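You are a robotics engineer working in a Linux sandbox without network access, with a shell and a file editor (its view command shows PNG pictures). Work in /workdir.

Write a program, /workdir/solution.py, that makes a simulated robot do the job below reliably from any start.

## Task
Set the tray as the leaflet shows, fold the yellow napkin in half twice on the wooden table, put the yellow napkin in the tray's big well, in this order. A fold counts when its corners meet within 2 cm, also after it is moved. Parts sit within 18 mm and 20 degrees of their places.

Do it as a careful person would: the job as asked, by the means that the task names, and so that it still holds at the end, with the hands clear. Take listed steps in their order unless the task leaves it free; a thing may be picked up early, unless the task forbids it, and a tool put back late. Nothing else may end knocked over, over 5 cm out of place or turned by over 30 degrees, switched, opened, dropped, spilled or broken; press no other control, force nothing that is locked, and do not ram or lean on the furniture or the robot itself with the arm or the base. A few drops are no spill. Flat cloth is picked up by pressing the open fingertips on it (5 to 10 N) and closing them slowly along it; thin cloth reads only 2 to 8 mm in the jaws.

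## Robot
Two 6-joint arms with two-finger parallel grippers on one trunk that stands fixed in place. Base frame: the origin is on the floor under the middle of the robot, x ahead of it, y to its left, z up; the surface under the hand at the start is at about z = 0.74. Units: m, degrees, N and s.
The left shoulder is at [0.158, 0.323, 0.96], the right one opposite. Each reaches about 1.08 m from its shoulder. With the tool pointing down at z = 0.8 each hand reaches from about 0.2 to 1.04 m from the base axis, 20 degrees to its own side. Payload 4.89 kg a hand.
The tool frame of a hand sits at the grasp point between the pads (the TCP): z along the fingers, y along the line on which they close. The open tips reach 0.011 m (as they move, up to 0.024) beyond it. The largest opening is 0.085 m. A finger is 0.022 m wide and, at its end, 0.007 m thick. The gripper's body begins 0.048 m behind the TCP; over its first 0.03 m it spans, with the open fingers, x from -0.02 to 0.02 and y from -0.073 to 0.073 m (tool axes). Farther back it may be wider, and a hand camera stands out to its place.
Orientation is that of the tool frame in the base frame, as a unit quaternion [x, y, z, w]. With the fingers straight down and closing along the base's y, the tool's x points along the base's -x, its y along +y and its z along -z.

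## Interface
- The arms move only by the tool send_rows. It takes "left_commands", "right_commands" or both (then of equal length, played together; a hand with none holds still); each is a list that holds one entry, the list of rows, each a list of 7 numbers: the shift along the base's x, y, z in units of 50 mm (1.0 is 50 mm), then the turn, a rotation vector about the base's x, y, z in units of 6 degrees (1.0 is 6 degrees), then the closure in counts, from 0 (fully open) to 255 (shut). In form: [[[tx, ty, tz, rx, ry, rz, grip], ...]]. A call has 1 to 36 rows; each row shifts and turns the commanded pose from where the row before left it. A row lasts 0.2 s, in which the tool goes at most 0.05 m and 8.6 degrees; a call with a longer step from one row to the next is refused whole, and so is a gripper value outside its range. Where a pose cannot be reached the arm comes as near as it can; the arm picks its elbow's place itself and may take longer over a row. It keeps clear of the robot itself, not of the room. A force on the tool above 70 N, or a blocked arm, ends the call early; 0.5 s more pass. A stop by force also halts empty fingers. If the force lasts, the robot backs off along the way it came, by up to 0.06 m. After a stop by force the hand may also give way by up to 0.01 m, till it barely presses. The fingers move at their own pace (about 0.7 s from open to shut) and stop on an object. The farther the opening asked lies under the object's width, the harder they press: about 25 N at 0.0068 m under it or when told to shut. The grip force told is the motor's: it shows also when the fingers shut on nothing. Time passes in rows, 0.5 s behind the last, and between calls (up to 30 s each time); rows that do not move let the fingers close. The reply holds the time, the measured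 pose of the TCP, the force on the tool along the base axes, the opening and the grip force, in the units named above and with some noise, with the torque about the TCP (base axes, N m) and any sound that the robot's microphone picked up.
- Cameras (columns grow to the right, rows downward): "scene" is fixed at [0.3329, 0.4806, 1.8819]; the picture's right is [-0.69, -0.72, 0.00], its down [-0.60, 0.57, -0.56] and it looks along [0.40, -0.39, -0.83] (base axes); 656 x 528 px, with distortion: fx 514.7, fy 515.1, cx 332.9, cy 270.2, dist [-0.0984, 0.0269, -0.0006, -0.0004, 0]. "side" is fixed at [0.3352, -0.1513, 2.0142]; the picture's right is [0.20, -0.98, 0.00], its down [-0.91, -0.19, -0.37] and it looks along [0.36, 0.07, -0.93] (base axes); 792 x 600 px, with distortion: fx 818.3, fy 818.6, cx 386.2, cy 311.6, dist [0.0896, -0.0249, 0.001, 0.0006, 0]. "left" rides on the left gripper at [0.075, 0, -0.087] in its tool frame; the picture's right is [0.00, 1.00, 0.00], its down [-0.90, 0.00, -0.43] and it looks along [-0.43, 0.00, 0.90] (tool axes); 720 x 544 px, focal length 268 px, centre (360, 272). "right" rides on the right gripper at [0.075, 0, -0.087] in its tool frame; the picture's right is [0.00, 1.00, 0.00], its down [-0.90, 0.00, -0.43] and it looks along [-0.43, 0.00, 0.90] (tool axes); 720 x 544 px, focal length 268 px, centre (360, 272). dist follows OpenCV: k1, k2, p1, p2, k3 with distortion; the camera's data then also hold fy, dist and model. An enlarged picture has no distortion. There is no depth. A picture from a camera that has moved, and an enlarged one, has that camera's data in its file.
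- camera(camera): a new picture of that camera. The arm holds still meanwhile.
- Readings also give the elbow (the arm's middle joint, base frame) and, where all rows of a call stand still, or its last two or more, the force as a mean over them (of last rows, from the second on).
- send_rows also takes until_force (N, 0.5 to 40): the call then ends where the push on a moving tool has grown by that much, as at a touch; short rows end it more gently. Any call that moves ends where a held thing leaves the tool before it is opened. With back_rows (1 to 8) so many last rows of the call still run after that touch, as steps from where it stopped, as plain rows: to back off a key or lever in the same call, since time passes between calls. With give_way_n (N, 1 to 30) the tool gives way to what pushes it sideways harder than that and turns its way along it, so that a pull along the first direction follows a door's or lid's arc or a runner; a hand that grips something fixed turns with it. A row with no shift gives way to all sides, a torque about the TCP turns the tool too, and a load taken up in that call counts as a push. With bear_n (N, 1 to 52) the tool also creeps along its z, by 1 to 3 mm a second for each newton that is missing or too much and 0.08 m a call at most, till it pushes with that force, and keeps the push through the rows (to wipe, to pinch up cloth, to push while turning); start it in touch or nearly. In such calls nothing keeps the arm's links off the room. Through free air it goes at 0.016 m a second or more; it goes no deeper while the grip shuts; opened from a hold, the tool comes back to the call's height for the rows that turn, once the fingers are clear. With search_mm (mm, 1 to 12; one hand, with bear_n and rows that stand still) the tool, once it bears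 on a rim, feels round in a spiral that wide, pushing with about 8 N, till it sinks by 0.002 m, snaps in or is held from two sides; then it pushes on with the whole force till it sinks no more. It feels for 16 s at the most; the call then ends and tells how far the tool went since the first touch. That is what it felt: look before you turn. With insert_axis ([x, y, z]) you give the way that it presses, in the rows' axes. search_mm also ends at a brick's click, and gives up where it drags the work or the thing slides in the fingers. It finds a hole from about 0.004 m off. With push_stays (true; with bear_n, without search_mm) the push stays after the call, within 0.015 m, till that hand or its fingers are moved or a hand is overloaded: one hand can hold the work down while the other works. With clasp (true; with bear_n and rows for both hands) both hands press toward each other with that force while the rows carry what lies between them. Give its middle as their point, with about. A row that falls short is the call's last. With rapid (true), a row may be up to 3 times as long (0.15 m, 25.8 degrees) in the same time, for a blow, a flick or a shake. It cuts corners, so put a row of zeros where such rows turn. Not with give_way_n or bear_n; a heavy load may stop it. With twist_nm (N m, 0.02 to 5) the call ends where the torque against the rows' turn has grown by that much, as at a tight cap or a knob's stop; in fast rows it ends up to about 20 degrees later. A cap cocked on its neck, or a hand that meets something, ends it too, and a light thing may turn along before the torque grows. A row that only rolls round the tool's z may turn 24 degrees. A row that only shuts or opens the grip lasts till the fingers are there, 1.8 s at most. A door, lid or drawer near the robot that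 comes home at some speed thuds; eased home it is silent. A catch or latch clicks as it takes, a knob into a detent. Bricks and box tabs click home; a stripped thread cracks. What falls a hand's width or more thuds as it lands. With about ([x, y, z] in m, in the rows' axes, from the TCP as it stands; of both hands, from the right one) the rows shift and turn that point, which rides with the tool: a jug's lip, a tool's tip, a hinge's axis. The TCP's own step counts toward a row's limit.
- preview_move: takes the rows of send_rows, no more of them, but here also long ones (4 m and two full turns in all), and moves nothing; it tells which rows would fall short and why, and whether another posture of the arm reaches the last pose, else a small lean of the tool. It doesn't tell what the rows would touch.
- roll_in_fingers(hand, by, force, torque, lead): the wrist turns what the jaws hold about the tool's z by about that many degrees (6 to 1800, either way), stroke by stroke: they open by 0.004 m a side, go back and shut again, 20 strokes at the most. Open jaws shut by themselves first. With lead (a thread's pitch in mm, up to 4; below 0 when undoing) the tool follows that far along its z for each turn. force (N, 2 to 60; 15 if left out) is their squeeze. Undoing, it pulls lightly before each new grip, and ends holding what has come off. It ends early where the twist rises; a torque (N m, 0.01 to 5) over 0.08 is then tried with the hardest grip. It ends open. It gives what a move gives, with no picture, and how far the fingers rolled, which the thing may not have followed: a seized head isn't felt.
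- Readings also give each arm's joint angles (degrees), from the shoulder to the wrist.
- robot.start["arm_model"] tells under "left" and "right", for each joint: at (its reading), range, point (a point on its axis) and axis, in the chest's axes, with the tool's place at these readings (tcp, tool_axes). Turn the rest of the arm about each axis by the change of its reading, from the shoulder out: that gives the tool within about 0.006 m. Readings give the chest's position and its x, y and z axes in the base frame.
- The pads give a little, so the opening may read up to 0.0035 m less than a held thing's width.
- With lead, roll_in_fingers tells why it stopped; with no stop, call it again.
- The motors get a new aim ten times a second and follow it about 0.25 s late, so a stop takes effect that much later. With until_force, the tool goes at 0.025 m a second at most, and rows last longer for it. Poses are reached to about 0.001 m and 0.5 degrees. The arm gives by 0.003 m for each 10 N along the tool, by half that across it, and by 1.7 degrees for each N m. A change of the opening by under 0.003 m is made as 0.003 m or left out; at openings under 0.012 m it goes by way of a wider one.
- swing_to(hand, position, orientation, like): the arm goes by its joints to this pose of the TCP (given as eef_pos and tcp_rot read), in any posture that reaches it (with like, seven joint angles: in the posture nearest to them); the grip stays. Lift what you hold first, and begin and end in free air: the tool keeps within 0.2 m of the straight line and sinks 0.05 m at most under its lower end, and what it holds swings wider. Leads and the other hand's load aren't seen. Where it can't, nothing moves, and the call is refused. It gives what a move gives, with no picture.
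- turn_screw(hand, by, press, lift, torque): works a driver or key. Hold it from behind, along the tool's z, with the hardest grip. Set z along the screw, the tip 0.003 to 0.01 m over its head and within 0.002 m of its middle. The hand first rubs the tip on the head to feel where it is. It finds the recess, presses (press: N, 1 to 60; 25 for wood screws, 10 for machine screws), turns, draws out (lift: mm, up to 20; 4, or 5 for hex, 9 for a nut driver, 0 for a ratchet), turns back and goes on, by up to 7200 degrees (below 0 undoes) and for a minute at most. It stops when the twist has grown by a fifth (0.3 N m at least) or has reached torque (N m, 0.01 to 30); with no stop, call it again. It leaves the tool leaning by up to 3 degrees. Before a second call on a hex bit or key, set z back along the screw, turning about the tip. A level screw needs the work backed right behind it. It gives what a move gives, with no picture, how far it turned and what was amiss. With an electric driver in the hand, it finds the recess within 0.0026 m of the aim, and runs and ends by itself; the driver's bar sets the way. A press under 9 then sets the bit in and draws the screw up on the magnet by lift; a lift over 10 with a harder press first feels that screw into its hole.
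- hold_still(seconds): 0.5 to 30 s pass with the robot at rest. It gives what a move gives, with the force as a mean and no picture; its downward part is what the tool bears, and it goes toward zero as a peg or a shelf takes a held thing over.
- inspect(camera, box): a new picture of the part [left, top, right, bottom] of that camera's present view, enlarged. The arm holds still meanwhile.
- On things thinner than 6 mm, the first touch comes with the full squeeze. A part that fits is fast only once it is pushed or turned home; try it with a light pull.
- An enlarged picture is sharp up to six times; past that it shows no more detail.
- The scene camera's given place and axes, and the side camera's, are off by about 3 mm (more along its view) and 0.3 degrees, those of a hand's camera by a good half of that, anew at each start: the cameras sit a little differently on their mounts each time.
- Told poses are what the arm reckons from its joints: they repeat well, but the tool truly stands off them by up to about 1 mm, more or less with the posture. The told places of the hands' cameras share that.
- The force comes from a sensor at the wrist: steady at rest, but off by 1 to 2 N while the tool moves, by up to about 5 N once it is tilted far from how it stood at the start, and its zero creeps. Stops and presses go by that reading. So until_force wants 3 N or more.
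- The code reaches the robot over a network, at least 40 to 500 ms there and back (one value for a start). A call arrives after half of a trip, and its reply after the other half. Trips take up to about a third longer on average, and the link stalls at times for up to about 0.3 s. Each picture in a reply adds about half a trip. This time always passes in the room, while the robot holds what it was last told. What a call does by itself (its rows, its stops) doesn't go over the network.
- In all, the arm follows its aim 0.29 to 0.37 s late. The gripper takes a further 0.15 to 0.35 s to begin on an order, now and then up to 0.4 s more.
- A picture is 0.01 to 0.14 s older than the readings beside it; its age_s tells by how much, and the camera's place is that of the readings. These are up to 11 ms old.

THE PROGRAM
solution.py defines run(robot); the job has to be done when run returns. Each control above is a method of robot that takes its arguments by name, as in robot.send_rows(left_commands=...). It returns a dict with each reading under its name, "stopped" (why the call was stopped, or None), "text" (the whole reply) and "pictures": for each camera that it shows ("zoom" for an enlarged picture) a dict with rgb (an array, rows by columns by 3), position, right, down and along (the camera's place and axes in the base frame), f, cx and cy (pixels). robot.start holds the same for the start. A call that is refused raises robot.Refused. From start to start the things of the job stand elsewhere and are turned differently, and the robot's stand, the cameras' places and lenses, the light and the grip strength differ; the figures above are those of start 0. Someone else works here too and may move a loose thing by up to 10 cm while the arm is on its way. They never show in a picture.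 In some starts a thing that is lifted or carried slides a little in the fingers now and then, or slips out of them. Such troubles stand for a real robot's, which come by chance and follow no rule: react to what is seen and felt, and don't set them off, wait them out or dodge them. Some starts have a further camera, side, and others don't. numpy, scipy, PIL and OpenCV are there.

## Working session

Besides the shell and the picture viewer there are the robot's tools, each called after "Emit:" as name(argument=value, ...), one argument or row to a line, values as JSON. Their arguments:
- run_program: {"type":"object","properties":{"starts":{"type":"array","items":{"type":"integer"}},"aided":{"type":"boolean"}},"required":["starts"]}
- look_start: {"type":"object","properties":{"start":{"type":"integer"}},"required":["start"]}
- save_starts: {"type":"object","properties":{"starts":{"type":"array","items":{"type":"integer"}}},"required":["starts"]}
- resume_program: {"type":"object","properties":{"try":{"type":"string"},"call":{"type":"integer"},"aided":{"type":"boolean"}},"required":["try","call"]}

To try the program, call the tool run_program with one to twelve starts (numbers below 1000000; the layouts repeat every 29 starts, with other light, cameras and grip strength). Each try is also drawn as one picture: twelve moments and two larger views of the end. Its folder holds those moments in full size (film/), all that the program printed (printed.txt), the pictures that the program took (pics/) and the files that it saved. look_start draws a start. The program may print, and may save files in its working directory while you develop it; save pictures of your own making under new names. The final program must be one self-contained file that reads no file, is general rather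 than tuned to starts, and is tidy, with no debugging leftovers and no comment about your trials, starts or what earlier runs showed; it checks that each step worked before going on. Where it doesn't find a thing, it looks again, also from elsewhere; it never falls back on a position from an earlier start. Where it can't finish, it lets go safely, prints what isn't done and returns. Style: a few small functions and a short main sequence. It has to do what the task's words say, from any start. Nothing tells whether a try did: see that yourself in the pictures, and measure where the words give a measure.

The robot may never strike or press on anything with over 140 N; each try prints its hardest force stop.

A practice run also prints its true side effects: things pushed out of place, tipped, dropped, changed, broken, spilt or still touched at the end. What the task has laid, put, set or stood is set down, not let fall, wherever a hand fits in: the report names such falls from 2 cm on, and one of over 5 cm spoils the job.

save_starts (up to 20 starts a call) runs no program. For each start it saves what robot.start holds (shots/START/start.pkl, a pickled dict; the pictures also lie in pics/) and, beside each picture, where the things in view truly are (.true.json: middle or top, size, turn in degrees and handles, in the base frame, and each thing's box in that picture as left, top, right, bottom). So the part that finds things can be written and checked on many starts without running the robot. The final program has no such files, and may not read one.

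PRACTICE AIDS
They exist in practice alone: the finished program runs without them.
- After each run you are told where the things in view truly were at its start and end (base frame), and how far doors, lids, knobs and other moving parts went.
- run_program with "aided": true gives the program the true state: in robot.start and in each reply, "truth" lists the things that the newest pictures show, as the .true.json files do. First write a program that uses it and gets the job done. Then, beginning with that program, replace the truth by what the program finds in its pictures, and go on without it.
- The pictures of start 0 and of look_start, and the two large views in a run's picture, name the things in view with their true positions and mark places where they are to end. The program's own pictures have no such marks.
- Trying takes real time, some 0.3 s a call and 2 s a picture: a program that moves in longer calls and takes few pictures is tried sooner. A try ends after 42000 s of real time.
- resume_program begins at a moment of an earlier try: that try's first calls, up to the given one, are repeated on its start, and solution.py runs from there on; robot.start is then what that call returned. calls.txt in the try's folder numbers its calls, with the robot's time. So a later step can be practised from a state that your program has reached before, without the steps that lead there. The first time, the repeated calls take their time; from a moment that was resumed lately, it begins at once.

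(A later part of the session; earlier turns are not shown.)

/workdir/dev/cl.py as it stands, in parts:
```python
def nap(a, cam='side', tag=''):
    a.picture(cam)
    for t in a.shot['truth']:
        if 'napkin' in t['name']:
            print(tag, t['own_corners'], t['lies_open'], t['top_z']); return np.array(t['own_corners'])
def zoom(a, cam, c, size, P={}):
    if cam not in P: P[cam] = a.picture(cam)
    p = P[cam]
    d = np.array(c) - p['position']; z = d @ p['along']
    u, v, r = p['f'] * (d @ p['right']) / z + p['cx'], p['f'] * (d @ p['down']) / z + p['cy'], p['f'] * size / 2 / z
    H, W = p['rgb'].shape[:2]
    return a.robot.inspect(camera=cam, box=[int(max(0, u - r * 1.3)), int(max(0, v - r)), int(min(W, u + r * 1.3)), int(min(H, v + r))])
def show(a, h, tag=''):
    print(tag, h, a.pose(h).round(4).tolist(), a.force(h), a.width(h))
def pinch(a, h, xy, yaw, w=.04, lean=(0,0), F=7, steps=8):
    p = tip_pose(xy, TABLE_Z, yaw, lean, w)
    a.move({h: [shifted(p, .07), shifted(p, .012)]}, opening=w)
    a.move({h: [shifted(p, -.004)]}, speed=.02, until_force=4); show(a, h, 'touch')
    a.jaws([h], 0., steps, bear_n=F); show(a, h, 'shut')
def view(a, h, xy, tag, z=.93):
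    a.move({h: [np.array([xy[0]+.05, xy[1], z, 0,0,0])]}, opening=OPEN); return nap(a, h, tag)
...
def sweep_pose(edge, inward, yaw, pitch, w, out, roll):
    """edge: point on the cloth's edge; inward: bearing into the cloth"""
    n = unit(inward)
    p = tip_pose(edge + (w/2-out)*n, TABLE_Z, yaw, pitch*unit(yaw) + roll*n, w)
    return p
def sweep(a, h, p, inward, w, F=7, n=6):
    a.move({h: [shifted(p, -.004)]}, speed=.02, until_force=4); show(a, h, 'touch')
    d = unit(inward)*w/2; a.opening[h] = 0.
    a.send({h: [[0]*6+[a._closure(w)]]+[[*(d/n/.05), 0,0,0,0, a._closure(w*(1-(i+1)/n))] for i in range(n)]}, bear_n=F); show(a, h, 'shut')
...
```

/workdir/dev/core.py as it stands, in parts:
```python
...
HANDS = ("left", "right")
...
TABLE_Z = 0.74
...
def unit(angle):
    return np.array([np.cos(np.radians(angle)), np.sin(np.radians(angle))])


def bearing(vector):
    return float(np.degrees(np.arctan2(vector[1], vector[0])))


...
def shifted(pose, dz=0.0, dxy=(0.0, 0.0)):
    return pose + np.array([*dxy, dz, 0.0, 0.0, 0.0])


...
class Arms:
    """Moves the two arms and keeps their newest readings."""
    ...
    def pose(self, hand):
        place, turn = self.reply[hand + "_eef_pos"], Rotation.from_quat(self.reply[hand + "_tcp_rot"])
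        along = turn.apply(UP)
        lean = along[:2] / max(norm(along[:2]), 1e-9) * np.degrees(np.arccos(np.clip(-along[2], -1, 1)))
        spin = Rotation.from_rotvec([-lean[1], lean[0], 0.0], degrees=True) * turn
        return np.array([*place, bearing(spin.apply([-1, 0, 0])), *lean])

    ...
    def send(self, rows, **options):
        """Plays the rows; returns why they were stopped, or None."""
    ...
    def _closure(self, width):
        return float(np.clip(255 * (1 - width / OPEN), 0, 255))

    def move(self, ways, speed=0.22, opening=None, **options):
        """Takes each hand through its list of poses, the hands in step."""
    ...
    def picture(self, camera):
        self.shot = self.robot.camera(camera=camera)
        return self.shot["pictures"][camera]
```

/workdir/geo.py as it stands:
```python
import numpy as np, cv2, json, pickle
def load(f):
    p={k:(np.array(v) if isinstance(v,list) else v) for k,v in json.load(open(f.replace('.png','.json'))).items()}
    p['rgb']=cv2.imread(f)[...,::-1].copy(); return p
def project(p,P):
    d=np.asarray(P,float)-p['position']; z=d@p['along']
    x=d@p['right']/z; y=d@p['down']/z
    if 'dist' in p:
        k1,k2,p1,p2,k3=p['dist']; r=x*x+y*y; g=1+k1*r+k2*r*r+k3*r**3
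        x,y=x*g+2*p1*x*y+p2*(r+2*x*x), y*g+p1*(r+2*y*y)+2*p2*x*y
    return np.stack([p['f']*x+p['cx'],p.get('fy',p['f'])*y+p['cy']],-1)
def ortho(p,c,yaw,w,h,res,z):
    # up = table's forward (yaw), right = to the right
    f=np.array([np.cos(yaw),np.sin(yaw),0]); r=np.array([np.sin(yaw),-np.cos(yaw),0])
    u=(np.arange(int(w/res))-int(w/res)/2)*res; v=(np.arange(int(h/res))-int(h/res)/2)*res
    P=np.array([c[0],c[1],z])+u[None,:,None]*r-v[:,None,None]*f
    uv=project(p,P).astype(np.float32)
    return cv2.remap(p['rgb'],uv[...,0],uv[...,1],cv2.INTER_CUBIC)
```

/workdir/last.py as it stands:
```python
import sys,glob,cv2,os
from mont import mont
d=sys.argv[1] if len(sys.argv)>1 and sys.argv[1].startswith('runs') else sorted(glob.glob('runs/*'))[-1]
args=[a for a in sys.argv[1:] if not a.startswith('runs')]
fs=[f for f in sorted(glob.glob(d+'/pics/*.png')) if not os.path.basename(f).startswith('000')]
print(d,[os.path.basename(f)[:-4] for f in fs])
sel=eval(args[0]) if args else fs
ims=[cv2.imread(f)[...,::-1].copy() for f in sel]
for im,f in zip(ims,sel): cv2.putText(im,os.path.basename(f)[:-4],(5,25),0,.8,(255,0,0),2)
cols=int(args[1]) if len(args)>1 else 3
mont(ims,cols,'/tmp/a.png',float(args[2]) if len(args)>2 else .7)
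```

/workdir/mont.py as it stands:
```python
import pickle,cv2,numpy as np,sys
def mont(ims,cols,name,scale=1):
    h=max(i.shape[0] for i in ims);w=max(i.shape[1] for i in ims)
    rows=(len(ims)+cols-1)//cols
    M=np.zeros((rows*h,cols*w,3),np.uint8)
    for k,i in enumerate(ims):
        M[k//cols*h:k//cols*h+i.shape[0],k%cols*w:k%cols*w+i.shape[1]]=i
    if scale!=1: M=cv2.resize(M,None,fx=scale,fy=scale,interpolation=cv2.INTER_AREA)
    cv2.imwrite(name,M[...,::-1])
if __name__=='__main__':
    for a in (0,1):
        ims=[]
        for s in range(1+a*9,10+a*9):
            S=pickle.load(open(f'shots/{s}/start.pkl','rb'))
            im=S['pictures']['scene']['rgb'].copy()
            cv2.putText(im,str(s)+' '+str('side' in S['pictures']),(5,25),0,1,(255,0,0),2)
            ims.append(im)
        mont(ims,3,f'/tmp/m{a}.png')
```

View /tmp/a.png

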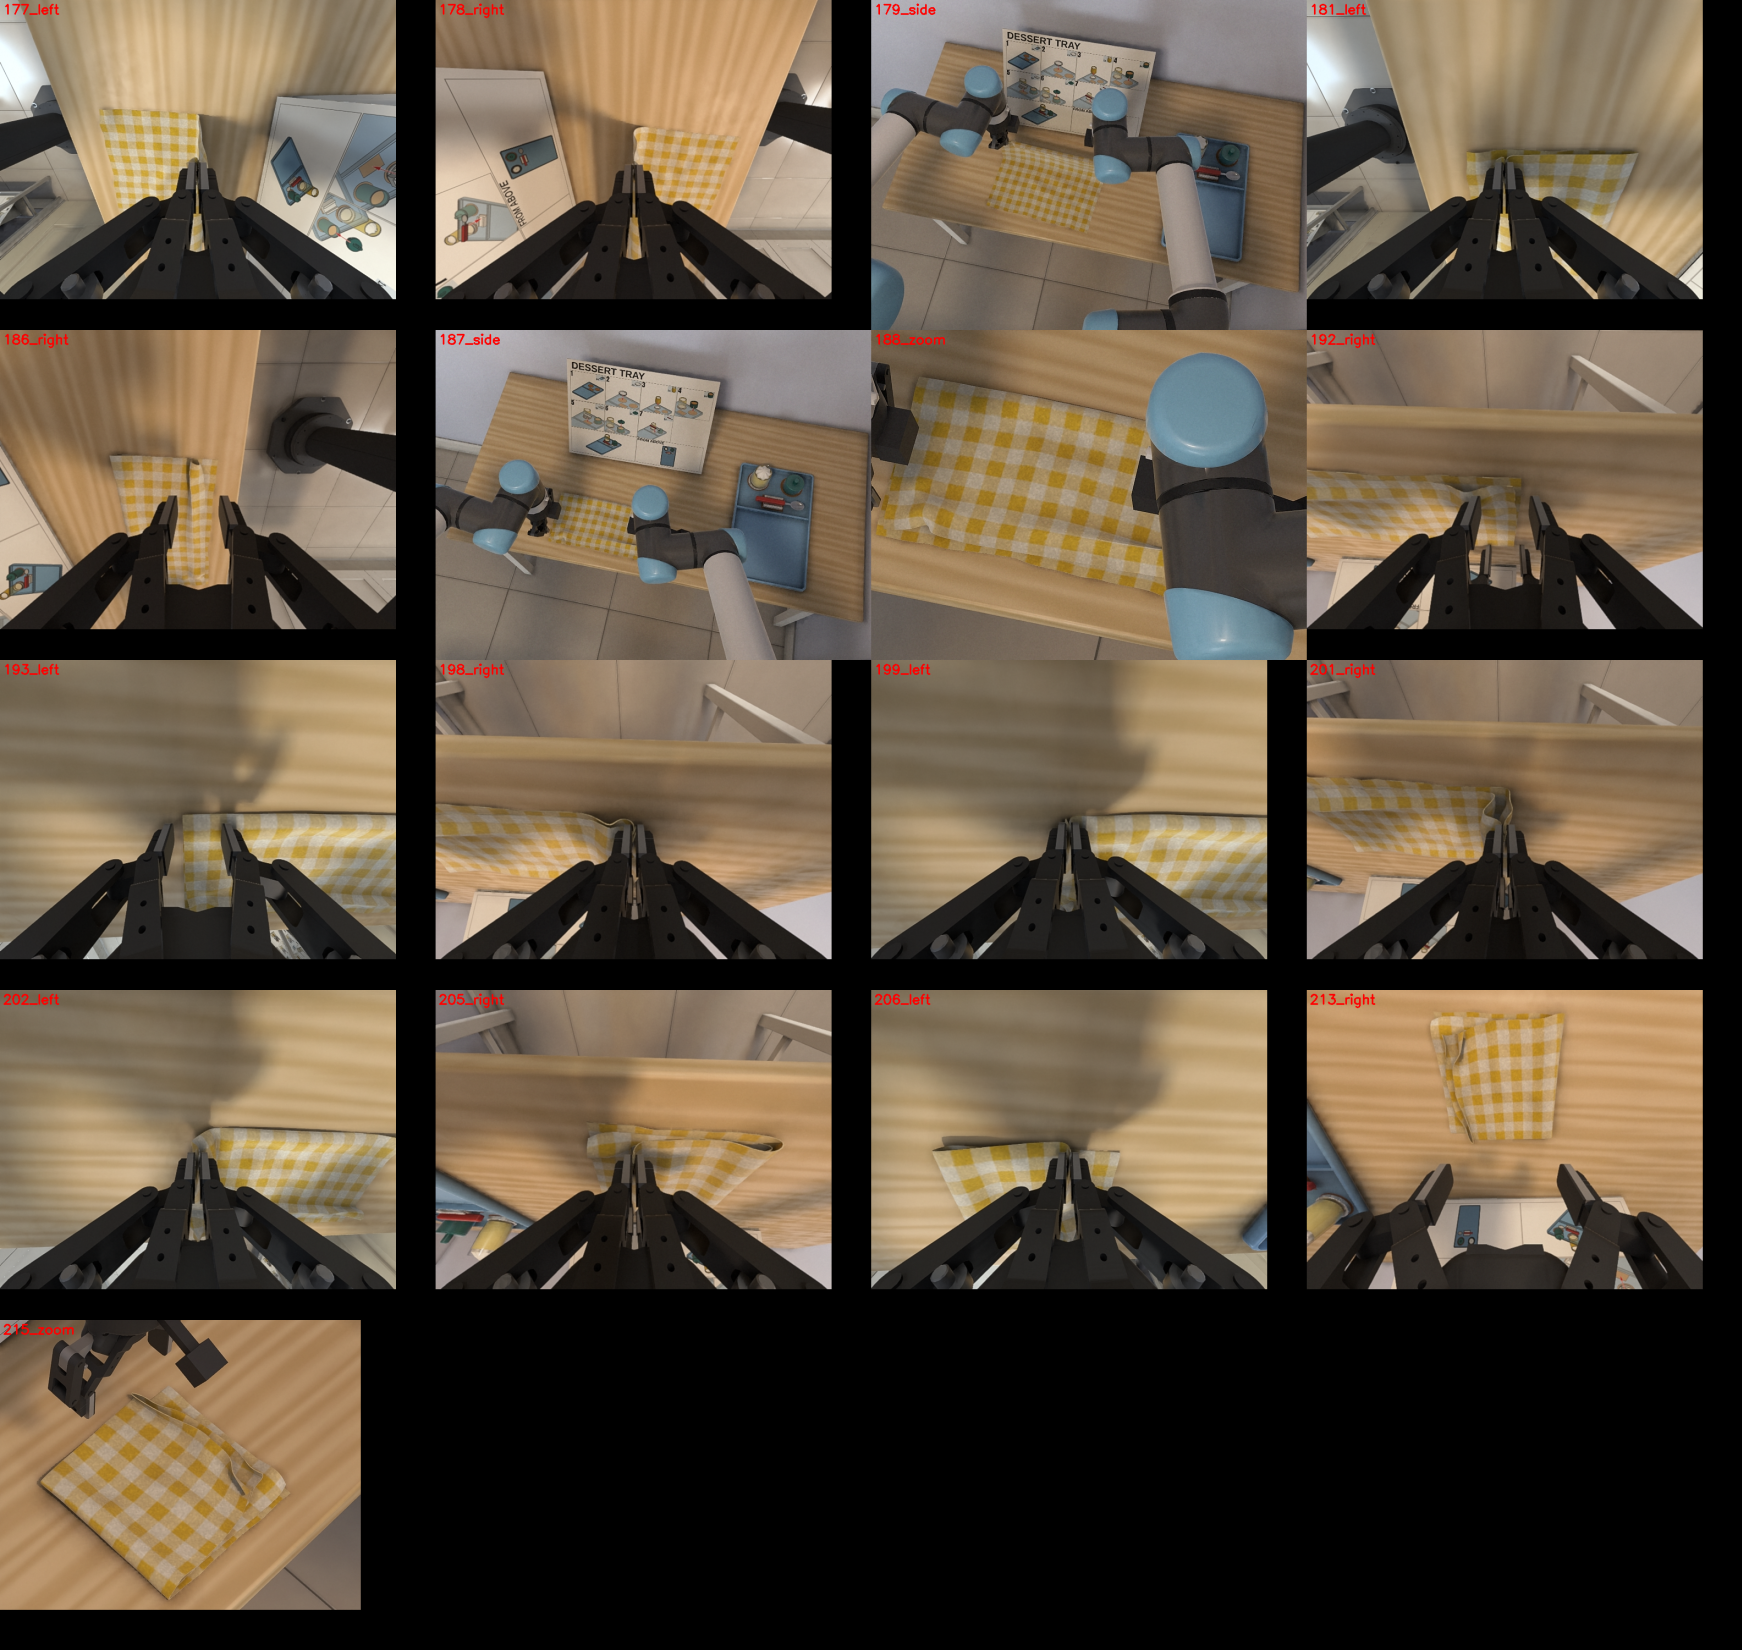

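```bash
cd /workdir; python3 - <<'E'
from geo import *; from mont import mont
d='runs/009_start0/pics/'
c=lambda f,x0,y0,x1,y1: cv2.resize(load(d+f)['rgb'][y0:y1,x0:x1],(640,480),interpolation=cv2.INTER_CUBIC)
ims=[c('213_right.png',180,20,520,275),c('215_zoom.png',200,100,600,400),c('198_right.png',260,230,460,380),c('201_right.png',260,200,460,350),c('205_right.png',250,210,490,390),c('186_right.png',240,200,480,380)]
mont(ims,3,'/tmp/a.png',.8)
E
tail -22 runs/009_start0/calls.txt
```

```text
158 317.6 s camera
159 319.5 s send_rows
160 321.9 s send_rows
161 323.6 s send_rows
162 325.9 s send_rows
163 326.1 s camera
164 326.6 s camera
165 328.2 s send_rows
166 328.5 s camera
167 329.0 s camera
168 332.6 s send_rows
169 332.8 s camera
170 333.3 s camera
171 335.3 s send_rows
172 337.0 s send_rows
173 338.7 s send_rows
174 340.0 s send_rows
175 345.5 s send_rows
176 347.6 s send_rows
177 347.9 s camera
178 348.5 s camera
179 349.0 s inspect
```

View /tmp/a.png

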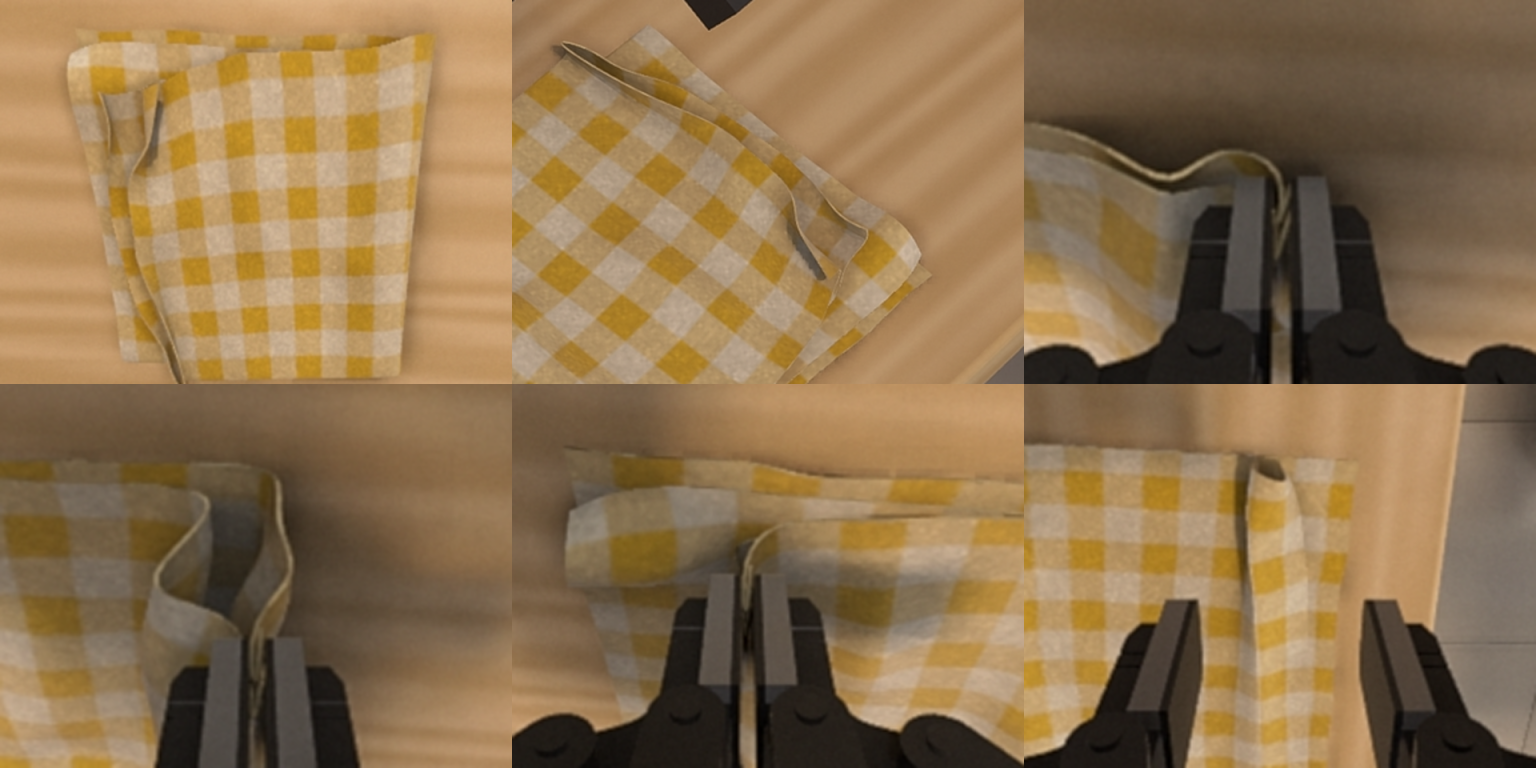

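```bash
cd /workdir; cat > dev/e8.py <<'E'
def run(robot):
    a = Arms(robot); a.opening={h:0. for h in HANDS}
    d=unit(-89.)
    Q={h:a.pose(h) for h in HANDS}
    for h in HANDS: Q[h][2]=.7665 if h=='left' else .768
    a.move({h:[shifted(Q[h],.002)] for h in HANDS},speed=.05)
    a.opening={h:.03 for h in HANDS}
    a.send({h:[[*(d*.015/3/.05),0,0,0,0,a._closure(.01*(i+1))] for i in range(3)] for h in HANDS}); nap(a,'right','open')
    a.move({h:[shifted(Q[h],.004,.02*d),shifted(Q[h],.004,.04*d)] for h in HANDS},speed=.04); nap(a,'right','wipe'); a.picture('left')
    a.move({h:[shifted(Q[h],-.002,.043*d)] for h in HANDS},speed=.03); nap(a,'right','press'); show(a,'left'); show(a,'right')
    a.move({h:[shifted(Q[h],.07,.043*d)] for h in HANDS}); nap(a,'right','up'); a.picture('left')
E
cat dev/core.py dev/cl.py dev/e8.py > solution.py
```

```text
(no output)
```

Emit:
resume_program(
  try="009_start0",
  call=170,
  aided=true,
)

```text
start 0: the program ran to its end; ended at 344 s after 11 calls; force stops 0; side effects: none; picture: runs/010_start0/film.png
truly, at the start (base frame, m): small saucer middle [0.862, 0.045, 0.745], turned 106.0 degrees; small pudding glass middle [0.929, 0.396, 0.774], turned 19.0 degrees; crumb pot middle [0.743, 0.264, 0.757], turned -49.0 degrees; spoon rest middle [0.832, 0.219, 0.746], turned -71.0 degrees; crumb pot lid middle [0.679, 0.119, 0.753], turned -175.0 degrees; red sundae spoon middle [0.897, 0.249, 0.746], turned -88.0 degrees; yellow napkin middle [0.794, -0.132, 0.757], its own corners [[0.835, -0.115, 0.741], [0.862, -0.163, 0.75], [0.75, -0.274, 0.741], [0.737, -0.022, 0.742]], 34% lying open; wooden table top [0.898, -0.095, 0.74], turned -90.0 degrees; tray's big well top [0.753, -0.42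, 0.745], turned -90.0 degrees; serving tray middle [0.825, -0.42, 0.749], turned -90.0 degrees
truly, at the end (base frame, m): small saucer middle [0.955, -0.37, 0.749], turned 76.0 degrees; small pudding glass middle [0.955, -0.371, 0.783], turned 27.0 degrees; crumb pot middle [0.955, -0.47, 0.762], turned -94.0 degrees; spoon rest middle [0.892, -0.42, 0.751], turned -90.0 degrees; crumb pot lid middle [0.955, -0.47, 0.787], turned 144.0 degrees; red sundae spoon middle [0.893, -0.437, 0.76], turned -90.0 degrees; yellow napkin middle [0.72, -0.034, 0.743], its own corners [[0.658, -0.084, 0.758], [0.642, -0.116, 0.741], [0.651, -0.121, 0.741], [0.666, -0.102, 0.758]], 27% lying open; wooden table top [0.898, -0.095, 0.74], turned -90.0 degrees; tray's big well top [0.753, -0.42, 0.745], turned -90.0 degrees; tray leaflet middle [1.037, 0.015, 0.873], turned -89.0 degrees; serving tray middle [0.825, -0.42, 0.749], turned -90.0 degrees
open [[0.663, -0.062, 0.759], [0.642, -0.116, 0.741], [0.652, -0.121, 0.741], [0.682, -0.071, 0.768]] 0.27 0.768
wipe [[0.658, -0.086, 0.757], [0.642, -0.116, 0.741], [0.651, -0.122, 0.741], [0.666, -0.102, 0.757]] 0.27 0.757
press [[0.656, -0.089, 0.754], [0.642, -0.116, 0.741], [0.65, -0.122, 0.741], [0.665, -0.102, 0.756]] 0.28 0.756
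 left [0.7943, -0.0988, 0.767, -178.8541, 0.2566, -2.7471] [-0.4  1.6  5.6] 0.0309
 right [0.6645, -0.1011, 0.7688, 0.9354, 22.6342, -2.1231] [0.8 0.2 4.7] 0.03
up [[0.658, -0.084, 0.758], [0.642, -0.116, 0.741], [0.651, -0.121, 0.741], [0.666, -0.102, 0.758]] 0.27 0.758
```

```bash
cd /workdir; sed -i 's/^cols=/if len(args)>3:\n    x0,y0,x1,y1=eval(args[3]); ims=[i[y0:y1,x0:x1] for i in ims]\ncols=/' last.py; python3 last.py 'fs[1:]' 3 1.5 '(200,170,520,410)'
```

```text
runs/010_start0 ['207_left', '210_right', '212_right', '213_left', '215_right', '217_right', '218_left']
```

View /tmp/a.png

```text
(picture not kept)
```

```bash
cd /workdir; cat >> dev/cl.py <<'E'
def let_go(a, hs, w, d, n=3):
    for h in hs: a.opening[h] = w
    a.send({h: [[*(np.array(d)/n/.05), 0,0,0,0, a._closure(w*(i+1)/n)] for i in range(n)] for h in hs})
E
cat > dev/e9.py <<'E'
import time
def both(a, pts, speed=.12, half=.1415, yc=0.03, **k_):
    a.move({h: [np.array([x, yc + k*half, TABLE_Z + .0245 + z, -k*90, 0, 0]) for x, z in pts] for h, k in (('left',1),('right',-1))}, speed=speed, **k_)
def run(robot):
    t0=time.time()
    a = Arms(robot)
    A, B = np.array([.737,-.022]), np.array([.75,-.274])
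    D=.025; W=D+.008
    P={'left':sweep_pose(A+.014*unit(-121),-30,-120,0,W,.008,3),'right':sweep_pose(B+.014*unit(146),57,146,0,W,.008,3)}
    a.move({h:[shifted(P[h],.13),shifted(P[h],.008)] for h in HANDS},opening=W)
    sweep(a,'left',P['left'],-30,W); sweep(a,'right',P['right'],57,W); nap(a,'left','pinched')
    both(a, [(.70,.31),(.55,.31),(.56,.2)], yc=-.02, half=.14, speed=.2)
    both(a, [(.76,.21),(.79,.2),(.82,.135)]); C=nap(a,'left','half')
    def P1(h,s,z):
        c=C[0,:2] if h=='left' else C[1,:2]; y=bearing(C[0,:2]-C[1,:2]); m=C[:2,:2].mean(0); k=1 if h=='left' else -1
        return np.array([*(m+k*.1425*unit(y)+(s+D-.005)*unit(y-90)),TABLE_Z+.0245+z,y+180 if h=='left' else y,0,0])
    a.move({h:[P1(h,*q) for q in ((.1,.09),(.03,.04),(0,.012),(0,.006))] for h in HANDS},speed=.12); nap(a,'left','down')
    let_go(a,HANDS,.03,-.012*unit(bearing(C[0,:2]-C[1,:2])-90)); nap(a,'right','open')
    a.move({h:[P1(h,-.012,.04)] for h in HANDS}); nap(a,'right','up')
    a.move({h:[P1(h,-.01,.03),P1(h,-.01,.001)] for h in HANDS},opening=0.,speed=.04); show(a,'left'); show(a,'right')
    a.move({h:[P1(h,-.01,.06)] for h in HANDS},opening=W); a.picture('left')
    C=nap(a,'right','fold1')
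    print(time.time()-t0, a.reply['time_s'])
    src=C[[0,3],:2].mean(0); dst=C[[1,2],:2].mean(0); d=bearing(dst-src); n=unit(d+90)
    edge = src + max((C[[0,3],:2]-src)@unit(d))*unit(d); off=abs((C[0,:2]-C[3,:2])@unit(d))
    near = edge + (max((C[[0,3],:2]-src)@n)+.014)*n; far = edge+.14*n
    W=D+.008+off
    P = {'right': sweep_pose(near, d, d+90, 22, W, .008+off, 3), 'left': sweep_pose(far, d, d-90, 0, W, .008+off, 3)}
    a.move({'right':[np.array([.58,-.1,.88,0,22,0])],'left':[shifted(P['left'],.08)]},opening=W)
    a.move({h:[shifted(P[h],.06),shifted(P[h],.008)] for h in HANDS})
    for h in HANDS: sweep(a,h,P[h],d,W)
    nap(a,'right','pinched')
    Q={h:a.pose(h) for h in HANDS}
    go=lambda pts,speed=.12,dn=0: a.move({h:[shifted(Q[h],z,s*unit(d)+dn*n) for s,z in pts] for h in HANDS},speed=speed)
    go([(.02,.05),(.06,.28),(.03,.31)],.18); nap(a,'scene','hang'); zoom(a,'scene',[.72,0.1,.9],.4)
    go([(.05,.28),(.19,.21),(.24,.19),(.27,.135)]); C=nap(a,'left','half'); a.picture('right')
    m=C[[1,2],:2].mean(0); s0=(m-edge)@unit(d)-.005; dn=(m-src)@n
    go([(s0+.1,.09),(s0+.03,.04),(s0,.012),(s0,.007)],dn=dn); nap(a,'right','down')
    let_go(a,HANDS,.03,-.012*unit(d))
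    go([(s0-.012,.04)],dn=dn); nap(a,'right','up'); a.picture('left')
    a.move({h:[shifted(Q[h],z,(s0-.01)*unit(d)+dn*n) for z in (.03,.002)] for h in HANDS},opening=0.,speed=.04); show(a,'left'); show(a,'right')
    go([(s0-.01,.08)],dn=dn)
    a.move({'left':[np.array([.55,.45,.95,-120,0,0])]})
    C=view(a,'right',m+.075*n+.08*unit(d),'fold2',.88);zoom(a,'scene',[.72,0.02,.75],.25)
    print(time.time()-t0, a.reply['time_s'])
    c=C[:,:2].mean(0); u=d+45; W=.066
    P=sweep_pose(c,u,u+90,0,W,.02,3)
    a.move({'right':[shifted(P,.06),shifted(P,.01)]},opening=W); sweep(a,'right',P,u,W); nap(a,'right','pinched')
    well=np.array([.753,-.42]); R=lambda s,z: np.array([*(well+s*unit(-45)),TABLE_Z+.005+.0245+z,45,0,0])
    a.move({'right':[shifted(a.pose('right'),.22,.05*unit(u)),R(.1,.22)]},speed=.16); nap(a,'scene','carried'); zoom(a,'scene',[.8,-0.47,.85],.3)
    a.move({'right':[R(.11,.185),R(.06,.14),R(-.04,.05),R(-.07,.015),R(-.07,.008)]},speed=.1); nap(a,'right','laid')
    let_go(a,['right'],.04,-.018*unit(-45))
    a.move({'right':[R(-.088,.06)]})
    view(a,'right',well,'end',.9);zoom(a,'scene',[.753,-0.42,.75],.25)
    print(time.time()-t0, a.reply['time_s'])
E
sed -i "s/; show(a, h, 'touch')//" dev/cl.py
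cat dev/core.py dev/cl.py dev/e9.py > solution.py
```

```text
(no output)
```

Emit:
resume_program(
  try="004_start0",
  call=134,
  aided=true,
)

```text
start 0: the program ran to its end; ended at 366 s after 59 calls; force stops 0; side effects: none; picture: runs/011_start0/film.png
truly, at the start (base frame, m): small saucer middle [0.862, 0.045, 0.745], turned 106.0 degrees; small pudding glass middle [0.929, 0.396, 0.774], turned 19.0 degrees; crumb pot middle [0.743, 0.264, 0.757], turned -49.0 degrees; spoon rest middle [0.832, 0.219, 0.746], turned -71.0 degrees; crumb pot lid middle [0.679, 0.119, 0.753], turned -175.0 degrees; red sundae spoon middle [0.897, 0.249, 0.746], turned -88.0 degrees; yellow napkin middle [0.794, -0.132, 0.757], its own corners [[0.835, -0.115, 0.741], [0.862, -0.163, 0.75], [0.75, -0.274, 0.741], [0.737, -0.022, 0.742]], 34% lying open; wooden table top [0.898, -0.095, 0.74], turned -90.0 degrees; tray's big well top [0.753, -0.42, 0.745], turned -90.0 degrees; serving tray middle [0.825, -0.42, 0.749], turned -90.0 degrees
truly, at the end (base frame, m): small saucer middle [0.955, -0.37, 0.749], turned 76.0 degrees; small pudding glass middle [0.955, -0.371, 0.783], turned 27.0 degrees; crumb pot middle [0.955, -0.47, 0.762], turned -94.0 degrees; spoon rest middle [0.892, -0.42, 0.751], turned -90.0 degrees; crumb pot lid middle [0.955, -0.47, 0.787], turned 144.0 degrees; red sundae spoon middle [0.893, -0.437, 0.76], turned -90.0 degrees; yellow napkin middle [0.743, -0.414, 0.749], its own corners [[0.679, -0.355, 0.754], [0.701, -0.333, 0.745], [0.665, -0.367, 0.749], [0.686, -0.348, 0.762]], 26% lying open; wooden table top [0.898, -0.095, 0.74], turned -90.0 degrees; tray's big well top [0.753, -0.42, 0.745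], turned -90.0 degrees; serving tray middle [0.825, -0.42, 0.749], turned -90.0 degrees
, -1.576] [-1.5  1.4  7.5] 0.0012
shut right [0.7519, -0.2462, 0.7645, 145.9209, 2.0444, 2.3693] [-0.4 -1.7  6.2] 0.0015
pinched [[0.835, -0.115, 0.741], [0.862, -0.163, 0.751], [0.76, -0.252, 0.74], [0.758, -0.036, 0.745]] 0.31 0.8
half [[0.641, 0.161, 0.741], [0.665, -0.145, 0.741], [0.801, -0.107, 0.882], [0.82, 0.183, 0.879]] 0.56 0.882
down [[0.643, 0.16, 0.741], [0.659, -0.145, 0.74], [0.665, -0.134, 0.741], [0.66, 0.163, 0.75]] 0.5 0.753
open [[0.643, 0.161, 0.741], [0.658, -0.145, 0.741], [0.66, -0.137, 0.742], [0.65, 0.153, 0.752]] 0.5 0.753
up [[0.643, 0.161, 0.741], [0.658, -0.145, 0.741], [0.66, -0.137, 0.742], [0.65, 0.153, 0.752]] 0.5 0.753
 left [0.652, 0.1508, 0.7664, -85.7038, -0.2338, -0.2521] [0.2 0.1 1.4] 0.0
 right [0.6742, -0.1336, 0.7661, 94.6201, 0.2592, -0.395] [0.2 0.  0.3] 0.0
fold1 [[0.642, 0.161, 0.741], [0.659, -0.146, 0.741], [0.661, -0.145, 0.742], [0.648, 0.154, 0.75]] 0.5 0.752
194.88425278663635 298.0
shut left [0.7872, 0.1366, 0.7654, -176.7891, 0.6597, -3.0778] [0.3 2.8 7.7] 0.0081
shut right [0.6584, 0.132, 0.7666, 2.8029, 22.1856, -1.6487] [0.2 1.1 8. ] 0.0024
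pinched [[0.652, 0.131, 0.746], [0.659, -0.147, 0.741], [0.661, -0.145, 0.742], [0.67, 0.132, 0.753]] 0.46 0.755
hang [[0.653, 0.099, 1.052], [0.68, 0.113, 0.744], [0.655, 0.086, 0.761], [0.672, 0.1, 1.058]] 0.06 1.064
half [[0.664, -0.129, 0.9], [0.678, 0.067, 0.742], [0.649, 0.029, 0.743], [0.683, -0.128, 0.906]] 0.31 0.926
down [[0.67, 0.031, 0.754], [0.679, 0.066, 0.741], [0.65, 0.03, 0.744], [0.688, 0.032, 0.76]] 0.27 0.771
up [[0.671, 0.039, 0.752], [0.679, 0.066, 0.741], [0.65, 0.03, 0.743], [0.681, 0.046, 0.755]] 0.27 0.77
 left [0.8045, 0.0461, 0.7682, -177.0183, 0.4243, -3.0853] [0.2 0.5 1. ] 0.0
 right [0.676, 0.0408, 0.7681, 3.2698, 22.1867, -1.4429] [ 0.5 -0.8  1.8] 0.0
fold2 [[0.668, 0.04, 0.744], [0.681, 0.066, 0.741], [0.651, 0.031, 0.743], [0.674, 0.048, 0.746]] 0.27 0.769
410.2160439491272 339.8
shut right [0.7026, 0.017, 0.7657, 47.9017, 2.1165, -1.9428] [-2.3  1.9  9.4] 0.0045
pinched [[0.699, 0.013, 0.75], [0.712, 0.041, 0.741], [0.685, 0.017, 0.742], [0.705, 0.021, 0.753]] 0.24 0.769
carried [[0.819, -0.496, 0.968], [0.839, -0.471, 0.957], [0.803, -0.494, 0.963], [0.826, -0.488, 0.972]] 0.11 0.983
laid [[0.699, -0.374, 0.761], [0.718, -0.349, 0.75], [0.68, -0.373, 0.757], [0.706, -0.366, 0.765]] 0.25 0.776
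end [[0.679, -0.355, 0.754], [0.701, -0.333, 0.745], [0.665, -0.367, 0.749], [0.686, -0.348, 0.762]] 0.26 0.766
557.6235511302948 364.5
```

```bash
cd /workdir; head -12 runs/011*/printed.txt; python3 last.py '[f for f in fs[1:] if "scene" not in f]' 5 .7 '(120,60,600,480)'
```

```text
shut left [0.7514, -0.0455, 0.7653, -119.8419, 2.767, -1.576] [-1.5  1.4  7.5] 0.0012
shut right [0.7519, -0.2462, 0.7645, 145.9209, 2.0444, 2.3693] [-0.4 -1.7  6.2] 0.0015
pinched [[0.835, -0.115, 0.741], [0.862, -0.163, 0.751], [0.76, -0.252, 0.74], [0.758, -0.036, 0.745]] 0.31 0.8
half [[0.641, 0.161, 0.741], [0.665, -0.145, 0.741], [0.801, -0.107, 0.882], [0.82, 0.183, 0.879]] 0.56 0.882
down [[0.643, 0.16, 0.741], [0.659, -0.145, 0.74], [0.665, -0.134, 0.741], [0.66, 0.163, 0.75]] 0.5 0.753
open [[0.643, 0.161, 0.741], [0.658, -0.145, 0.741], [0.66, -0.137, 0.742], [0.65, 0.153, 0.752]] 0.5 0.753
up [[0.643, 0.161, 0.741], [0.658, -0.145, 0.741], [0.66, -0.137, 0.742], [0.65, 0.153, 0.752]] 0.5 0.753
 left [0.652, 0.1508, 0.7664, -85.7038, -0.2338, -0.2521] [0.2 0.1 1.4] 0.0
 right [0.6742, -0.1336, 0.7661, 94.6201, 0.2592, -0.395] [0.2 0.  0.3] 0.0
fold1 [[0.642, 0.161, 0.741], [0.659, -0.146, 0.741], [0.661, -0.145, 0.742], [0.648, 0.154, 0.75]] 0.5 0.752
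194.88425278663635 298.0
shut left [0.7872, 0.1366, 0.7654, -176.7891, 0.6597, -3.0778] [0.3 2.8 7.7] 0.0081
runs/011_start0 ['166_right', '172_left', '176_left', '178_left', '180_right', '183_right', '186_left', '187_right', '195_right', '197_scene', '198_scene', '199_zoom', '201_left', '202_right', '204_right', '207_right', '208_left', '214_right', '215_zoom', '219_right', '221_scene', '222_zoom', '224_right', '228_right', '229_zoom']
```

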